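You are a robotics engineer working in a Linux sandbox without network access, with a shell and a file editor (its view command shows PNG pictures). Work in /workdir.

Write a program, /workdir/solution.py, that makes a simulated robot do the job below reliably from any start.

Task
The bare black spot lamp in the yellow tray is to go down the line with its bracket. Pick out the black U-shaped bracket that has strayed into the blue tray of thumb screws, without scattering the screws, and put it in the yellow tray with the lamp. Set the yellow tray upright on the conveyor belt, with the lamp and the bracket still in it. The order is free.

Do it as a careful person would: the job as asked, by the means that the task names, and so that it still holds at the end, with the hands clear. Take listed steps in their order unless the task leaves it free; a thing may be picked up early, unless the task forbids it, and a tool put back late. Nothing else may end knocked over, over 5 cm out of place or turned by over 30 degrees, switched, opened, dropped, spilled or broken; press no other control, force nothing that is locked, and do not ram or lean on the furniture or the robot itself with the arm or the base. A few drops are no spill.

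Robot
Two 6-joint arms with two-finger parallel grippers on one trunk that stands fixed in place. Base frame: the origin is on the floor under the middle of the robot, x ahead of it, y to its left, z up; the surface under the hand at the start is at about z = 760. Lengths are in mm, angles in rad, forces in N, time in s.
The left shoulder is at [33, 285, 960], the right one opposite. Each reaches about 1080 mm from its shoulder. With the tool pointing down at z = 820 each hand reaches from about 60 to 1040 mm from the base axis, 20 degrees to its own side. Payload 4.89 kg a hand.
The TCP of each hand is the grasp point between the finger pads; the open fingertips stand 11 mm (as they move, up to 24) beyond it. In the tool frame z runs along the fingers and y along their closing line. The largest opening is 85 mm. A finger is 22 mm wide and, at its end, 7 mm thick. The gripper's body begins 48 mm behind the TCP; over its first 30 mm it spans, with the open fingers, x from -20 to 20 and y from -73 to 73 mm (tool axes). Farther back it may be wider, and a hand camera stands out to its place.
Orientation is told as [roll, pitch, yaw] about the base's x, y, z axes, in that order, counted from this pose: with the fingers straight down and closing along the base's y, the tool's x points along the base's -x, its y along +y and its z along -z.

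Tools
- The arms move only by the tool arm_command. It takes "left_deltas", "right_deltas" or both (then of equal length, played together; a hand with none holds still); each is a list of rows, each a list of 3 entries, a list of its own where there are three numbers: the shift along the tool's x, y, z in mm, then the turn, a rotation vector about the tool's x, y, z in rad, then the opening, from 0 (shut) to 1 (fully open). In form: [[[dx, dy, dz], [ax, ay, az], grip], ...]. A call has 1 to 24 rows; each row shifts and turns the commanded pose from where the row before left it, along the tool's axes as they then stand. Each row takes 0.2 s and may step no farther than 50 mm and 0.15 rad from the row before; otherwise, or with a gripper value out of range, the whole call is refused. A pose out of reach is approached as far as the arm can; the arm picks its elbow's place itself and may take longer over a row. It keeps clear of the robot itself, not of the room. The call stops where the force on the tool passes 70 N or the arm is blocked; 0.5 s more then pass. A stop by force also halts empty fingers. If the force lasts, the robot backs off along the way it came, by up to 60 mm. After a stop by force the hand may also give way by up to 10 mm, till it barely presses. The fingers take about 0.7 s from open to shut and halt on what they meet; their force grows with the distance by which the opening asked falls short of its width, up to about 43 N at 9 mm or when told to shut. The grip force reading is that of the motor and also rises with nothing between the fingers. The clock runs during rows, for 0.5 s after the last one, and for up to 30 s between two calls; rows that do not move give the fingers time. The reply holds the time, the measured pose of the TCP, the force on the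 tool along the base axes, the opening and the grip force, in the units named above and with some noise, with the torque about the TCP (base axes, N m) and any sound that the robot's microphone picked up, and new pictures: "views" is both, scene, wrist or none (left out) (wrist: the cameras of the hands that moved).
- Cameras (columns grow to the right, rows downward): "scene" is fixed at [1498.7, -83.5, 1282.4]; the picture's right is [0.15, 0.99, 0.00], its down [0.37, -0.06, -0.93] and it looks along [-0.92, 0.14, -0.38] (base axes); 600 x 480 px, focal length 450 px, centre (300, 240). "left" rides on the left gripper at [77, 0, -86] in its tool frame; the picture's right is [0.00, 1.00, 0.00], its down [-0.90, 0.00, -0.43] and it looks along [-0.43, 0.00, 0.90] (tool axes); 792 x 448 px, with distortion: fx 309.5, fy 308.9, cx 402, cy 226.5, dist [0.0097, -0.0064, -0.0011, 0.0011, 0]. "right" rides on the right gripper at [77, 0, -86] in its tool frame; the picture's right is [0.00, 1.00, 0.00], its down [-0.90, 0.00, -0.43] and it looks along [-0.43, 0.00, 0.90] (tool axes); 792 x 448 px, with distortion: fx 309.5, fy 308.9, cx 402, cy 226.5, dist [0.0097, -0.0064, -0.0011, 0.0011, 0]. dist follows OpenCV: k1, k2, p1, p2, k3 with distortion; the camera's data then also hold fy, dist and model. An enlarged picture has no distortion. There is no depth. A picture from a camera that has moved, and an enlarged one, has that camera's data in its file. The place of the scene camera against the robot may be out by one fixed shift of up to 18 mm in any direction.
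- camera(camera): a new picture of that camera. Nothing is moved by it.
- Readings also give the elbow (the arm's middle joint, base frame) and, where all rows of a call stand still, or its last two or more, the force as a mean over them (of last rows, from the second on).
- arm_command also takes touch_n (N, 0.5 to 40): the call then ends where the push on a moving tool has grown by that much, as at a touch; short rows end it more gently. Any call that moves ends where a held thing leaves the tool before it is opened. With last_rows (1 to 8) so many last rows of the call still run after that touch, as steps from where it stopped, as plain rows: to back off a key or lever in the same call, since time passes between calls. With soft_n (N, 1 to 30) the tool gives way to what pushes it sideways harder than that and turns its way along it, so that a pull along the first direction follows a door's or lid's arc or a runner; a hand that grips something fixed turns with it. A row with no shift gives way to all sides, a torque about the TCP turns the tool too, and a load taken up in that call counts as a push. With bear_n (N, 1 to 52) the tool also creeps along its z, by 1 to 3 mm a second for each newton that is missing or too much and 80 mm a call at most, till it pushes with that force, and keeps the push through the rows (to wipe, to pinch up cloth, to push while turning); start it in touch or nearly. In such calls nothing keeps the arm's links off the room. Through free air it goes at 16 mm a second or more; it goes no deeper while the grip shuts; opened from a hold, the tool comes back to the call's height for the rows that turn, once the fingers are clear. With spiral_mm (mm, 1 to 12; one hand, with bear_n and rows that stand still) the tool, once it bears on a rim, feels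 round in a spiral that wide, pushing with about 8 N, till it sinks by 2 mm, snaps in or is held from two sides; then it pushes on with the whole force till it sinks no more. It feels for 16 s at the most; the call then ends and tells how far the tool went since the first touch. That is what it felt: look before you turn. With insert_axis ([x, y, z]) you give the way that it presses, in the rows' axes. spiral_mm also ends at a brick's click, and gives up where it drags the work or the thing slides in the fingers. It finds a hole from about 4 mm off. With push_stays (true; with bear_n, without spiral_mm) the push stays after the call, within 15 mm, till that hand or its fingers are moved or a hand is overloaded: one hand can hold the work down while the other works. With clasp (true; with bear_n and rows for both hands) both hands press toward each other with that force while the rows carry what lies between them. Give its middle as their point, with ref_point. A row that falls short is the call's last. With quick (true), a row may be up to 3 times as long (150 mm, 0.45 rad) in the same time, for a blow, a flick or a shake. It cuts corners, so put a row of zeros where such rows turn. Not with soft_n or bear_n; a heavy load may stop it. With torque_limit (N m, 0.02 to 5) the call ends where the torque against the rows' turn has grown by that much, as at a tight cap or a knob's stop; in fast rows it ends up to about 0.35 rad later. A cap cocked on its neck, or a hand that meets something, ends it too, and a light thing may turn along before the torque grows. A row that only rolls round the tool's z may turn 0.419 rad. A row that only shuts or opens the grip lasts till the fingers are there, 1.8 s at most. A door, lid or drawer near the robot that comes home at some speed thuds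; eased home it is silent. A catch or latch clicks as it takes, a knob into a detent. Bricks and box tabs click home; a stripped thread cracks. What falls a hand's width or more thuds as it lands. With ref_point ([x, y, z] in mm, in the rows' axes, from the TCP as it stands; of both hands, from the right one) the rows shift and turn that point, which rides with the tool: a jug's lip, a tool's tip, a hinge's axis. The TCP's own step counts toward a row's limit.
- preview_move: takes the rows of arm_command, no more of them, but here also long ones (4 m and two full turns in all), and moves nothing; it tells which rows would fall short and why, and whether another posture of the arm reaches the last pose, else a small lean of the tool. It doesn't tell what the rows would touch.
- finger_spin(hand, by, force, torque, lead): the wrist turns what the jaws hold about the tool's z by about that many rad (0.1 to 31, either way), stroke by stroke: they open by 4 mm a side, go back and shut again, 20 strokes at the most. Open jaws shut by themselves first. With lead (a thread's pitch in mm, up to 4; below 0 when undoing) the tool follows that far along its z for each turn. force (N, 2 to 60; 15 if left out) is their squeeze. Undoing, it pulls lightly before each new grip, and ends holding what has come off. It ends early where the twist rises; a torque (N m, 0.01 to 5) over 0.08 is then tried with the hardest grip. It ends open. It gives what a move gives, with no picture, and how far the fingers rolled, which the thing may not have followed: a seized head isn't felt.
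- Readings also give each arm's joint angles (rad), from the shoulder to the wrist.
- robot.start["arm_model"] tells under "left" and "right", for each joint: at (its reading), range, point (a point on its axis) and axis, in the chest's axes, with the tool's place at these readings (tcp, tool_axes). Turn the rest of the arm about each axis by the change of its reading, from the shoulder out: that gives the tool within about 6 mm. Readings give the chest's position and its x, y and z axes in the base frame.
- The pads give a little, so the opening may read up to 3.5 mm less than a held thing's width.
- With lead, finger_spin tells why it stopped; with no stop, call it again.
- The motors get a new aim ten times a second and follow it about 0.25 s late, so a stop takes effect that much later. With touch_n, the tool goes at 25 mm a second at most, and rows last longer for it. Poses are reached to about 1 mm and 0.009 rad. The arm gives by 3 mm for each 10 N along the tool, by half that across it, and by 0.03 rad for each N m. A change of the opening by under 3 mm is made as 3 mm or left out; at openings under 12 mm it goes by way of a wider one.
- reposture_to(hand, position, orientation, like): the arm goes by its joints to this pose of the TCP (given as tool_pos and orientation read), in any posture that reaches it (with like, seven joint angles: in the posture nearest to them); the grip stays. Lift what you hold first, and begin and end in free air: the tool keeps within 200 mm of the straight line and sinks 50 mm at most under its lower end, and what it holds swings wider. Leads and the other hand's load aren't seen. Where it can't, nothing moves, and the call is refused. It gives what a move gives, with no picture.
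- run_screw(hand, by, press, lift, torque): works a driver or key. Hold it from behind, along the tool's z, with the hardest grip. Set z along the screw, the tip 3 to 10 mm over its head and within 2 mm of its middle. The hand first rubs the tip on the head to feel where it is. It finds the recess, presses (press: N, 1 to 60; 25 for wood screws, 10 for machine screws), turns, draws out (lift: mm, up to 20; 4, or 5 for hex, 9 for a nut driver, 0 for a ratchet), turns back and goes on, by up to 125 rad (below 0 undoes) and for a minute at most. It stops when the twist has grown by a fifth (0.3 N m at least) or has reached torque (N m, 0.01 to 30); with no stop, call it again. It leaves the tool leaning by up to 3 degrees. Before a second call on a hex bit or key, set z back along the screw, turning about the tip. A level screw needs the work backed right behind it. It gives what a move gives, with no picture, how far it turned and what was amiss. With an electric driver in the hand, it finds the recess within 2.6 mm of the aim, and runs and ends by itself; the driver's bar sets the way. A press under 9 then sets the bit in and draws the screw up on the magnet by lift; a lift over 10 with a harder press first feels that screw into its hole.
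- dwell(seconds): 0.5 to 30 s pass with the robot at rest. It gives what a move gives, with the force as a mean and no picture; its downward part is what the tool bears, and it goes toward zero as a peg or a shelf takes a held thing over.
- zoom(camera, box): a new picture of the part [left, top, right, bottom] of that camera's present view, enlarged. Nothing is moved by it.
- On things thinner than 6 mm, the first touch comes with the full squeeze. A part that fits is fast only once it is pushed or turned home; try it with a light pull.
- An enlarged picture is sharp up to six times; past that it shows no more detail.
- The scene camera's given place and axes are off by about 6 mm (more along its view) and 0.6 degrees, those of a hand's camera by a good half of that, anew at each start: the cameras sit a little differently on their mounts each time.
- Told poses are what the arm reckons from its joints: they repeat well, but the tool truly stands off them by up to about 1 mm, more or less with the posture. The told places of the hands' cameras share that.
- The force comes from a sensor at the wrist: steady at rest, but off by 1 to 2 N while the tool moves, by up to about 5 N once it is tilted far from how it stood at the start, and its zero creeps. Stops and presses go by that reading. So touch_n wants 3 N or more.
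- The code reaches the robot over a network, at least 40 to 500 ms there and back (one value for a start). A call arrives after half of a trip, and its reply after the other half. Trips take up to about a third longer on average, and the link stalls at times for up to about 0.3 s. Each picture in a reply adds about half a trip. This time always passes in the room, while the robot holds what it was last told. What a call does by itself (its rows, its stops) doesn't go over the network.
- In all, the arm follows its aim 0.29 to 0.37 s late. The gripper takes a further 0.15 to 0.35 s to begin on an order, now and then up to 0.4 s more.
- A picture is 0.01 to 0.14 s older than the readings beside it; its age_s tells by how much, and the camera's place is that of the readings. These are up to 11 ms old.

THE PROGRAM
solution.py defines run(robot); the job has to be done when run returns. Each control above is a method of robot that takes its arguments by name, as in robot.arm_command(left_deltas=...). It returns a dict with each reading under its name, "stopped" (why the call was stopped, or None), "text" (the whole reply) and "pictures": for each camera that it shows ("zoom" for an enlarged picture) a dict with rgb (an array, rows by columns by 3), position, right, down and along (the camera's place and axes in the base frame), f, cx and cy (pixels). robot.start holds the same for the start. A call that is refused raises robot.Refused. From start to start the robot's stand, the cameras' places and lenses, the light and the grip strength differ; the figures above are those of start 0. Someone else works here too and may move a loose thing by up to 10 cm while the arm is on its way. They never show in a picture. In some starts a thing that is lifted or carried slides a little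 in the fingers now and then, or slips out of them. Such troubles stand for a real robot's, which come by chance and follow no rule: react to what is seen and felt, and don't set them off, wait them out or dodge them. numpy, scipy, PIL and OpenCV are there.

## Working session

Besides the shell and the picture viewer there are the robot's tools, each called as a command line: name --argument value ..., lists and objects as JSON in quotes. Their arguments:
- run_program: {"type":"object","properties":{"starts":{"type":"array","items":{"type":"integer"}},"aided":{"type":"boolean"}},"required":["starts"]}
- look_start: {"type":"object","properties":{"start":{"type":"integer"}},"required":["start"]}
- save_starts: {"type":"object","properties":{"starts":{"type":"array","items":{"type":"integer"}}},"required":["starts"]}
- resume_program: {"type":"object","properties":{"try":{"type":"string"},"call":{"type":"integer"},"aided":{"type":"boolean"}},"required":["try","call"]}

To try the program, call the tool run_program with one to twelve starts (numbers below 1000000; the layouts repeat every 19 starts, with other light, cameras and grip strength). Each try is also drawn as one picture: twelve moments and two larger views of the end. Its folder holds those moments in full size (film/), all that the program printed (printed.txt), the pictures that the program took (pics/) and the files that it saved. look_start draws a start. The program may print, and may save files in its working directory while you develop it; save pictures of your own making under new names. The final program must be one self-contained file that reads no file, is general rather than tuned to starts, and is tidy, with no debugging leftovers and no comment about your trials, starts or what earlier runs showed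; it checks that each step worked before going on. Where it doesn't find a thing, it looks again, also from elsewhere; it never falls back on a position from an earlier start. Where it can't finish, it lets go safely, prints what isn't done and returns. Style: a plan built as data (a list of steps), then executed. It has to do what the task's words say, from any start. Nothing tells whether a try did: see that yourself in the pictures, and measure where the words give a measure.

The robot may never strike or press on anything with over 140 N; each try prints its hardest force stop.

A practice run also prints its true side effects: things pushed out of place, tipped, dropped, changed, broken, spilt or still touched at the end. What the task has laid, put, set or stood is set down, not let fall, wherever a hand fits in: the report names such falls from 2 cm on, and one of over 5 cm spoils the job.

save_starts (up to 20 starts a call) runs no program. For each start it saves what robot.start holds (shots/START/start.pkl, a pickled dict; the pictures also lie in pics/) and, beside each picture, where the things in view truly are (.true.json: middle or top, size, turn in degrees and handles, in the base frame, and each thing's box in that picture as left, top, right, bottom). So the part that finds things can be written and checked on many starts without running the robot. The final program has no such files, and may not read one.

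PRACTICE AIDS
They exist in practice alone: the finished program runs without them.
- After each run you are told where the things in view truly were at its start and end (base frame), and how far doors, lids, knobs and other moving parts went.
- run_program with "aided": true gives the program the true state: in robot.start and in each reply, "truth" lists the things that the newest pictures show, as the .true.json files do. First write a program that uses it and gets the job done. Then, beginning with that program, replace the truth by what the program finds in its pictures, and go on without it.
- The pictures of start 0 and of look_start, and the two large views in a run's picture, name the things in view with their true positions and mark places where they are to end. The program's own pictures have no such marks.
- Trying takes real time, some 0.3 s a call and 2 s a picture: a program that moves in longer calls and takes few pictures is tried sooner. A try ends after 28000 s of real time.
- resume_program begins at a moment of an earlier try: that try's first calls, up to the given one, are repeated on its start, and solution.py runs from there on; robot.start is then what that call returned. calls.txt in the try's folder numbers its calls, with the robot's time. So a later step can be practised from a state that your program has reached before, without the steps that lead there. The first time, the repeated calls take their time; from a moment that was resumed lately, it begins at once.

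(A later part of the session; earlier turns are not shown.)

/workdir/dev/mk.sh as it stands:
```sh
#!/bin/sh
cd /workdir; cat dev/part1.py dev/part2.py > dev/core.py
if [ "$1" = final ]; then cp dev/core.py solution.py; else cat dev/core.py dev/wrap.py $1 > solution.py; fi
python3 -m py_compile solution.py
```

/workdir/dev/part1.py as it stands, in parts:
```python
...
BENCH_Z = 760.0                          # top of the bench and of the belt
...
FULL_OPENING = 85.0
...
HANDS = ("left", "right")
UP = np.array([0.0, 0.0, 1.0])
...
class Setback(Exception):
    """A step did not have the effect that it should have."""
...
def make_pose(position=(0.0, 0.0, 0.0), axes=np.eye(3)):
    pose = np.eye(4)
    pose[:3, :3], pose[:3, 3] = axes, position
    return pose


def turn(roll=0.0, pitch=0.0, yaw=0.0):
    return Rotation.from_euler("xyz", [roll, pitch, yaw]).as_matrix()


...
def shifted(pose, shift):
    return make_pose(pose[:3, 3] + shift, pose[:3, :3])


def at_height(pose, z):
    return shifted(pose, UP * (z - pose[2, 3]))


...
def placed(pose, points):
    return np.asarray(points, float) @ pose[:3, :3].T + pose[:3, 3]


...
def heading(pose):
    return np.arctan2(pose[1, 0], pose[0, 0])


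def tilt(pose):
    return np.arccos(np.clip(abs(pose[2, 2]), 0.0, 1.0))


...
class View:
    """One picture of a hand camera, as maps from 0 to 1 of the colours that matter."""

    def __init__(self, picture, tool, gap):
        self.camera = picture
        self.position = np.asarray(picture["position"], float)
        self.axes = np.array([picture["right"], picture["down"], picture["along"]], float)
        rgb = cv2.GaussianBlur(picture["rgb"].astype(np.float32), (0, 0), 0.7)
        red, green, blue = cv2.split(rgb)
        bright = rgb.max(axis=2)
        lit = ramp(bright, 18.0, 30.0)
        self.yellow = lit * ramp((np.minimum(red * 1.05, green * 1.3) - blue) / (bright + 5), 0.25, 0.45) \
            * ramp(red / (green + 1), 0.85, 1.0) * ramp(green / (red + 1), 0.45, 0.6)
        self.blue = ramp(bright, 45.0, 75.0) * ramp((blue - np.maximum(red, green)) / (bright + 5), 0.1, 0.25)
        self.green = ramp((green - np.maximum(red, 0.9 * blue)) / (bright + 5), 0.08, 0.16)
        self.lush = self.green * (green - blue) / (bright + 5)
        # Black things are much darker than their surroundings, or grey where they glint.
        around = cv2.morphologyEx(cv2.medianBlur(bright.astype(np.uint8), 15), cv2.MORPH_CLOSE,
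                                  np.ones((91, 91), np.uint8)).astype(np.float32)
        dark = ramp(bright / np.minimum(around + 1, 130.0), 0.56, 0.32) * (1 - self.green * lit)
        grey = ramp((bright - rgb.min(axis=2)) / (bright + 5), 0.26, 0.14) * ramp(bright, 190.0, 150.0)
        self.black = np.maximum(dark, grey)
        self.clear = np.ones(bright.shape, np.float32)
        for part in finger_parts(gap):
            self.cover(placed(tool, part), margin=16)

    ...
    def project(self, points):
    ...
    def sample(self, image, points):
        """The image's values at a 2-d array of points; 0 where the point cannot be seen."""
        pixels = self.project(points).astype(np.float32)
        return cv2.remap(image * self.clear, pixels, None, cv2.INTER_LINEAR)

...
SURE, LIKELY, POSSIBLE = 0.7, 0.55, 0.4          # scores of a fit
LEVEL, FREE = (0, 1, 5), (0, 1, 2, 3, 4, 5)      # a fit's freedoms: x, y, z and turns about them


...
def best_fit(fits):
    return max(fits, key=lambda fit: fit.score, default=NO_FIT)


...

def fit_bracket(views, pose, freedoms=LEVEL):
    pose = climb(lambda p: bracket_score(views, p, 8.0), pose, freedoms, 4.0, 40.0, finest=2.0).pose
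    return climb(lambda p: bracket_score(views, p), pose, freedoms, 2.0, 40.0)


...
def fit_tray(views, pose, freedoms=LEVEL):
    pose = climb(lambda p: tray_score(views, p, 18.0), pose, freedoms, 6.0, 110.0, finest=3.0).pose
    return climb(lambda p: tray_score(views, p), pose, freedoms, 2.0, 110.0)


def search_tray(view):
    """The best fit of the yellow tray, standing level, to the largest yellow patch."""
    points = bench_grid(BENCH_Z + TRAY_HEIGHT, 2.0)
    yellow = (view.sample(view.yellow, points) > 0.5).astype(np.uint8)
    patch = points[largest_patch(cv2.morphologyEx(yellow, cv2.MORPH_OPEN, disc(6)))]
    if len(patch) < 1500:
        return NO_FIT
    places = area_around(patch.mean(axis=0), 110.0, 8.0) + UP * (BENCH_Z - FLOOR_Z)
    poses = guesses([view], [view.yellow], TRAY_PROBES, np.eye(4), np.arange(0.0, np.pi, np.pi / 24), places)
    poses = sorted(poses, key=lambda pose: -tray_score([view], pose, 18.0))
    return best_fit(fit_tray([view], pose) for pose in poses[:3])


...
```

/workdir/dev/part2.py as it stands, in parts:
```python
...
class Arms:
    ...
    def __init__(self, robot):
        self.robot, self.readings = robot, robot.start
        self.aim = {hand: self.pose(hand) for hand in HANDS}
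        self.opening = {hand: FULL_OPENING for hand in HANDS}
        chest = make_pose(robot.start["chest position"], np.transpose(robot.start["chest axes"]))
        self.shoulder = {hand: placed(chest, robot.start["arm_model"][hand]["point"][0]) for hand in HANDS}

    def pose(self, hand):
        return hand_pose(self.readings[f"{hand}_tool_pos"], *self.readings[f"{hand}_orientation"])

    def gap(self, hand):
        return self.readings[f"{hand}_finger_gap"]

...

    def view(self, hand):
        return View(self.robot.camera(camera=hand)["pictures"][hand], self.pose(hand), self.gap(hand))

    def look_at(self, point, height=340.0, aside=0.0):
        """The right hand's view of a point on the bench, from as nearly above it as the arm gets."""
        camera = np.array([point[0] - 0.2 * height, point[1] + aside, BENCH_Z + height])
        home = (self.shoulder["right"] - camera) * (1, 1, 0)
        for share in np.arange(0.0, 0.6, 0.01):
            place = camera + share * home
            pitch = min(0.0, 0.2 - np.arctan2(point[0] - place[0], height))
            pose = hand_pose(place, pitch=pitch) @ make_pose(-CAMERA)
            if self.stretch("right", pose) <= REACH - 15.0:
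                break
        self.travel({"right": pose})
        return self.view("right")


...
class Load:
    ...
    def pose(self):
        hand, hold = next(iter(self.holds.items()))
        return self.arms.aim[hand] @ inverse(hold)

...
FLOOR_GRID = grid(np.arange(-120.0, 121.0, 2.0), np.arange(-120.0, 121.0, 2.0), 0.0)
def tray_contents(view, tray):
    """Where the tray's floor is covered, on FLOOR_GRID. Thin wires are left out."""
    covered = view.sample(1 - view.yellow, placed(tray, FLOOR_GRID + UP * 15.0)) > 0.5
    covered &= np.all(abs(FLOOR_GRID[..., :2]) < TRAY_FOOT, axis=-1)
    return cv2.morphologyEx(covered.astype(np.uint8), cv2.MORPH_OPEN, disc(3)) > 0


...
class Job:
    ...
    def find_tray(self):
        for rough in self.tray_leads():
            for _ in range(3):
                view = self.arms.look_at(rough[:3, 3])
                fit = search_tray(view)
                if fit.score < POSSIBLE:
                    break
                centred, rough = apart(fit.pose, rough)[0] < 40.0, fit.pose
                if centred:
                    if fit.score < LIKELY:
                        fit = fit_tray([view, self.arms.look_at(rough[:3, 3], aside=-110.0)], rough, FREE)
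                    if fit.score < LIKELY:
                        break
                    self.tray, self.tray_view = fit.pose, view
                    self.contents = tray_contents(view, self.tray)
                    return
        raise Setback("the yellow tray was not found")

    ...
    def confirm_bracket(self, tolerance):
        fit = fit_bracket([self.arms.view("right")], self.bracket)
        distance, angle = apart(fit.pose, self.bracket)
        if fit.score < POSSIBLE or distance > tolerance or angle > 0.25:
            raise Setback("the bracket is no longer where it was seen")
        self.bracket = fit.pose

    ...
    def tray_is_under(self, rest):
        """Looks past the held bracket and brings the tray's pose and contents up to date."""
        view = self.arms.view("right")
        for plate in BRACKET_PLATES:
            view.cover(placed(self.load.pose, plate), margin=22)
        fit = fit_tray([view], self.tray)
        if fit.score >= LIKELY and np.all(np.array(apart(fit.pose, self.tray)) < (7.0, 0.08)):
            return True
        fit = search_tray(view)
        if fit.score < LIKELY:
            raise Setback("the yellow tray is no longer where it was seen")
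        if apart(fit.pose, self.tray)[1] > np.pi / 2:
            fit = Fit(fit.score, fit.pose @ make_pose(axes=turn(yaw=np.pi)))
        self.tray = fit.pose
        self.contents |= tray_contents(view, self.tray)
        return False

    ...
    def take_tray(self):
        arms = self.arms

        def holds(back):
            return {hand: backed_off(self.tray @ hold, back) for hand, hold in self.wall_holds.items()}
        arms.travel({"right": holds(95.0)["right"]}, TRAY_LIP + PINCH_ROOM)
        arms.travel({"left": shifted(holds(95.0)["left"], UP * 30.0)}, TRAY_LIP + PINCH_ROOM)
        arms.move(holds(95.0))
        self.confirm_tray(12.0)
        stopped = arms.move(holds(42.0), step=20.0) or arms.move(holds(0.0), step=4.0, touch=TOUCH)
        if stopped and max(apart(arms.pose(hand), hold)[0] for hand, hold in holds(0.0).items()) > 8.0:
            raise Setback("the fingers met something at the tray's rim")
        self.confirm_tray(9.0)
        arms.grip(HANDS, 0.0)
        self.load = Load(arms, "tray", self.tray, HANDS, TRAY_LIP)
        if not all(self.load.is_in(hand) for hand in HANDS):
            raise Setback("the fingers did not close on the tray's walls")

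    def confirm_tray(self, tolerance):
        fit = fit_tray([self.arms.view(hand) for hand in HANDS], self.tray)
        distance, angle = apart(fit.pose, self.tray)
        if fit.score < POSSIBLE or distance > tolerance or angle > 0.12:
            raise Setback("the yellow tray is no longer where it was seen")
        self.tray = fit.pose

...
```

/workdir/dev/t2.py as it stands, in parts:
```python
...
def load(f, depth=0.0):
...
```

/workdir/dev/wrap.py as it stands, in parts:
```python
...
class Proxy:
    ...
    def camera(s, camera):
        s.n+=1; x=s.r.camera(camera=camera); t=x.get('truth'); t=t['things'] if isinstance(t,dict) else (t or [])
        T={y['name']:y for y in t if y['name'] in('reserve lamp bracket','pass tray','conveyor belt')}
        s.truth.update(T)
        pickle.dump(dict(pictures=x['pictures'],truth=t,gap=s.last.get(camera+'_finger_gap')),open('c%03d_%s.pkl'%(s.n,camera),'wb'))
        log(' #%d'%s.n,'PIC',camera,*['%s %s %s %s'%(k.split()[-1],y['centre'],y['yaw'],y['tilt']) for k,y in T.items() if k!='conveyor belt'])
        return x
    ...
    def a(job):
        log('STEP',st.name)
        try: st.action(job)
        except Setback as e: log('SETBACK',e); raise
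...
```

```bash
cd /workdir && python3 - <<'EOF'
import re
p1=open('dev/part1.py').read(); p2=open('dev/part2.py').read()
def rep(s,a,b):
    assert s.count(a)==1,(s.count(a),a)
    return s.replace(a,b)
p1=rep(p1,'''    def __init__(self, picture, tool, gap):
        self.camera = picture
        self.position = np.asarray(picture["position"], float)
        self.axes = np.array([picture["right"], picture["down"], picture["along"]], float)
''','''    def __init__(self, picture, tool, gap, depth_error):
        self.camera = picture
        self.axes = np.array([picture["right"], picture["down"], picture["along"]], float)
        self.position = picture["position"] + depth_error * self.axes[2]
''')
p1=rep(p1,'''LEVEL, FREE = (0, 1, 5), (0, 1, 2, 3, 4, 5)      # a fit's freedoms: x, y, z and turns about them
''','''# What a fit may change, out of x, y, z and the turns about them.
STANDING, UPRIGHT, FREE = (0, 1, 5), (0, 1, 2, 5), (0, 1, 2, 3, 4, 5)
''')
p1=p1.replace('freedoms=LEVEL','freedoms=STANDING')
p1=rep(p1,'''"""The best fit of the yellow tray, standing level, to the largest yellow patch."""''','''"""The best fit of the yellow tray, upright, to the largest yellow patch."""''')
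p1=rep(p1,'''    return best_fit(fit_tray([view], pose) for pose in poses[:3])
''','''    fits = [fit_tray([view], pose, UPRIGHT) for pose in poses[:3]]
    return best_fit(fit for fit in fits if -20.0 < fit.pose[2, 3] - BENCH_Z < 90.0)
''')
p2=rep(p2,'''        self.opening = {hand: FULL_OPENING for hand in HANDS}
''','''        self.opening = {hand: FULL_OPENING for hand in HANDS}
        self.depth_error = 0.0
''')
p2=rep(p2,'''    def view(self, hand):
        return View(self.robot.camera(camera=hand)["pictures"][hand], self.pose(hand), self.gap(hand))
''','''    def view(self):
        """What the right hand's camera sees."""
        picture = self.robot.camera(camera="right")["pictures"]["right"]
        return View(picture, self.pose("right"), self.gap("right"), self.depth_error)

    def calibrate(self, view, pose):
        """Moves the camera along its view until a thing seen at this pose stands on the bench."""
        error = (BENCH_Z - pose[2, 3]) / view.axes[2, 2]
        self.depth_error += error
        view.position = view.position + error * view.axes[2]
        return shifted(pose, error * view.axes[2])
''')
p2=p2.replace('self.view("right")','self.view()').replace('arms.view("right")','arms.view()')
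p2=rep(p2,'''                if centred:
                    if fit.score < LIKELY:
                        fit = fit_tray([view, self.arms.look_at(rough[:3, 3], aside=-110.0)], rough, FREE)
                    if fit.score < LIKELY:
                        break
                    self.tray, self.tray_view = fit.pose, view
                    self.contents = tray_contents(view, self.tray)
                    return
''','''                if not centred:
                    continue
                if fit.score < SURE:
                    fit = fit_tray([view, self.arms.look_at(rough[:3, 3], aside=-110.0)], rough, FREE)
                if fit.score < LIKELY:
                    break
                self.tray, self.tray_view = fit.pose, view
                if tilt(fit.pose) < 0.05 and abs(fit.pose[2, 3] - BENCH_Z) < 20.0:
                    self.tray = self.arms.calibrate(view, make_pose(fit.pose[:3, 3], turn(yaw=heading(fit.pose))))
                self.contents = tray_contents(view, self.tray)
                return
''')
p2=rep(p2,'''        fit = fit_tray([self.arms.view(hand) for hand in HANDS], self.tray)
''','''        fit = fit_tray([self.arms.view()], self.tray)
''')
p2=rep(p2,'''        self.tray = fit.pose
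        self.contents |= tray_contents(view, self.tray)
''','''        self.tray = at_height(fit.pose, BENCH_Z)
        self.contents |= tray_contents(view, self.tray)
''')
open('dev/part1.py','w').write(p1); open('dev/part2.py','w').write(p2)
EOF
dev/mk.sh; sed -i 's/return View(p,tool,d\[.gap.\] or 85.0),T/return View(p,tool,d["gap"] or 85.0,0.0),T/' dev/t2.py
cat > dev/t3.py <<'EOF'
import sys; sys.path.insert(0,'dev')
from t2 import *
import time
for run in sorted(glob.glob('runs/00[78]_start*')):
    v,T=load(run+'/c005_right.pkl'); t0=time.time()
    f=search_tray(v); depth=(BENCH_Z-f.pose[2,3])/v.axes[2][2]
    out=['%.2f %.1f t%.1f'%(f.score,depth,time.time()-t0)]
    for fn in sorted(glob.glob(run+'/c0*_left.pkl')):
        n=int(fn[-12:-9])+1
        v,T=load(run+'/c%03d_right.pkl'%n,depth)
        tr=np.array(T['pass tray']['centre'])
        g=fit_tray([v],make_pose([tr[0],tr[1],760]))
        out.append('%.2f %s %.3f'%(g.score,np.round(g.pose[:2,3]-tr[:2],1),heading(g.pose)))
    print(run,out)
im=lambda v: np.hstack([(v.camera['rgb'][:,:,::-1]*(0.5+0.5*v.clear[...,None])+60*(1-v.clear[...,None])).clip(0,255),np.dstack([v.blue,v.black,v.yellow])*255]).astype(np.uint8)
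cv2.imwrite('pics/a.jpg',np.vstack([im(load('runs/008_start9/c034_right.pkl')[0]),im(load('runs/008_start9/c038_right.pkl')[0])]))
EOF
python3 dev/t3.py
```

```text
runs/007_start1 ['0.92 1.7 t0.8', '0.72 [ 2.5 -2.5] -0.009', '0.78 [-8.5 -1. ] -0.009']
runs/007_start6 ['0.91 5.0 t0.7', '0.79 [0. 0.] 0.009', '0.79 [-1.5  0.5] 0.005']
runs/008_start10 ['0.93 4.4 t0.6', '0.91 [1. 5.] 0.000', '0.82 [-2.  6.] 0.018']
runs/008_start11 ['0.93 -7.7 t0.6', '0.69 [-5.  0.] 0.018', '0.73 [-5.   0.5] 0.005']
runs/008_start12 ['0.92 2.8 t0.7', '0.91 [3.  1.5] 0.009', '0.91 [1. 2.] 0.014']
runs/008_start13 ['0.92 5.0 t0.6', '0.90 [ 5.5 -1.5] 0.005', '0.89 [ 3.  -0.5] 0.009']
runs/008_start14 ['0.93 10.0 t0.6', '0.83 [0.  1.5] 0.000', '0.83 [-2.5  3. ] 0.014']
runs/008_start9 ['0.93 -0.6 t0.7', '0.88 [0. 2.] 0.005', '0.85 [-2.  3.] 0.014']
```

View /workdir/pics/a.jpg

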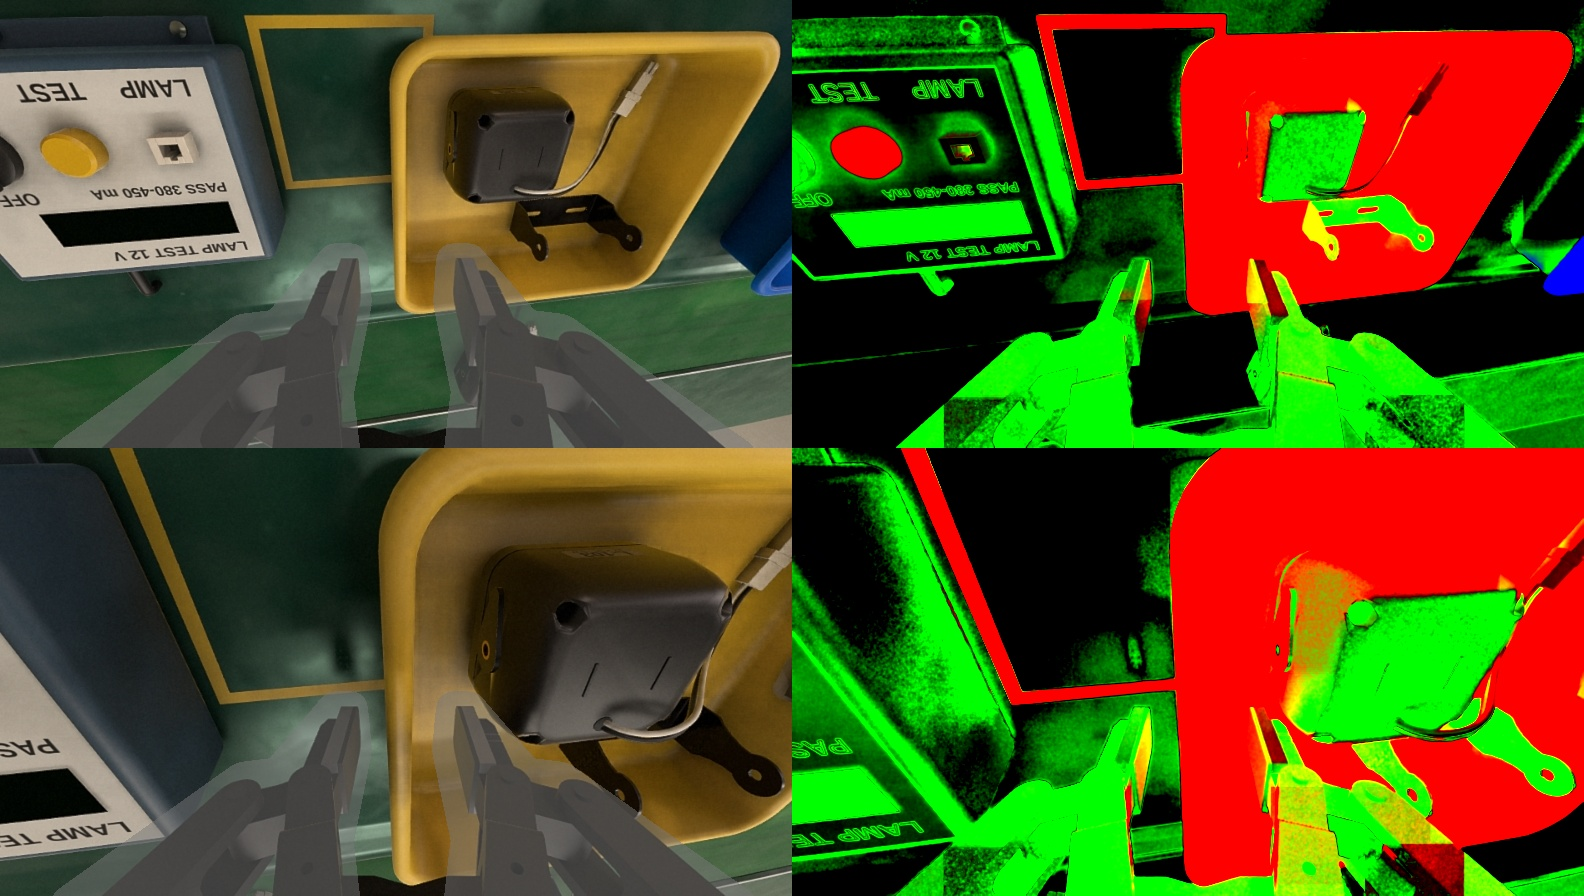

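```bash
cd /workdir && cat > dev/ed.py <<'EOF'
class F:
    def __init__(s,path): s.p=path; s.t=open(path).read()
    def rep(s,a,b):
        assert s.t.count(a)==1,(s.t.count(a),a)
        s.t=s.t.replace(a,b)
    def save(s): open(s.p,'w').write(s.t)
EOF
python3 - <<'EOF'
import sys; sys.path.insert(0,'dev')
from ed import F
f=F('dev/part2.py')
f.rep("        self.confirm_tray(12.0)\n","        self.tray = self.confirm_tray(12.0)\n")
f.rep("        self.confirm_tray(9.0)\n","        self.confirm_tray(16.0)\n")
f.rep('''            raise Setback("the yellow tray is no longer where it was seen")
        self.tray = fit.pose

    def carry_tray''','''            raise Setback("the yellow tray is no longer where it was seen")
        return fit.pose

    def carry_tray''')
f.rep("covered = view.sample(1 - view.yellow, placed","covered = view.sample(np.maximum(1 - view.yellow, view.black), placed")
f.save()
EOF
dev/mk.sh
cat > dev/t4.py <<'EOF'
import sys; sys.path.insert(0,'dev')
from t2 import *
rows=[]
for run in sorted(glob.glob('runs/00[78]_start*')):
    v,T=load(run+'/c005_right.pkl')
    f=search_tray(v); c=tray_contents(v,f.pose)
    px=v.project(placed(f.pose,FLOOR_GRID+UP*15)).astype(np.float32)
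    im=cv2.remap(v.camera['rgb'][:,:,::-1].copy(),px,None,cv2.INTER_LINEAR)
    im2=im.copy(); im2[c]=(255,0,255)
    rows.append(np.vstack([im,im2]))
cv2.imwrite('pics/a.jpg',cv2.resize(np.hstack(rows),None,fx=1.5,fy=1.5))
EOF
python3 dev/t4.py
```

```text
(no output)
```

View /workdir/pics/a.jpg

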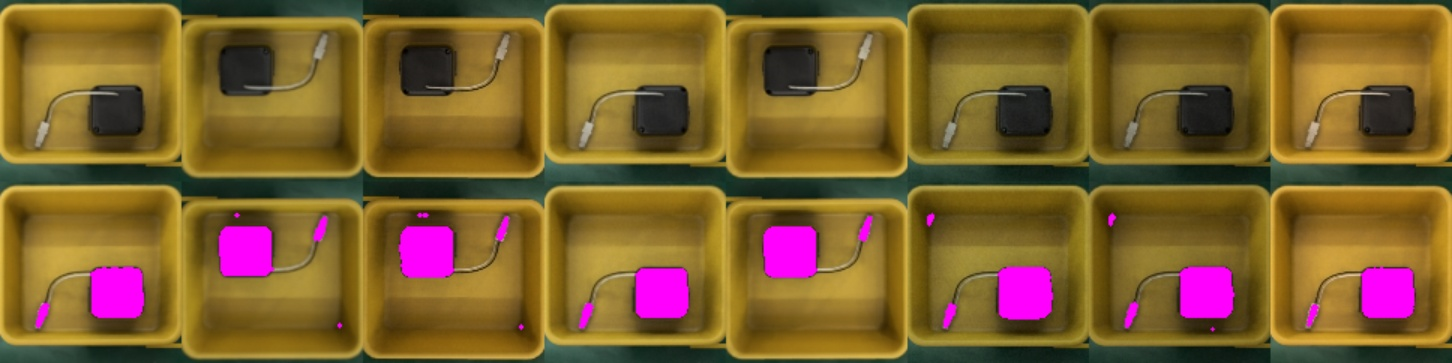

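```bash
cd /workdir && python3 - <<'EOF'
import sys; sys.path.insert(0,'dev')
from ed import F
f=F('dev/part2.py')
f.rep("covered = view.sample(np.maximum(1 - view.yellow, view.black), placed","covered = view.sample(1 - view.yellow, placed")
f.save()
EOF
dev/mk.sh
```

```text
(no output)
```

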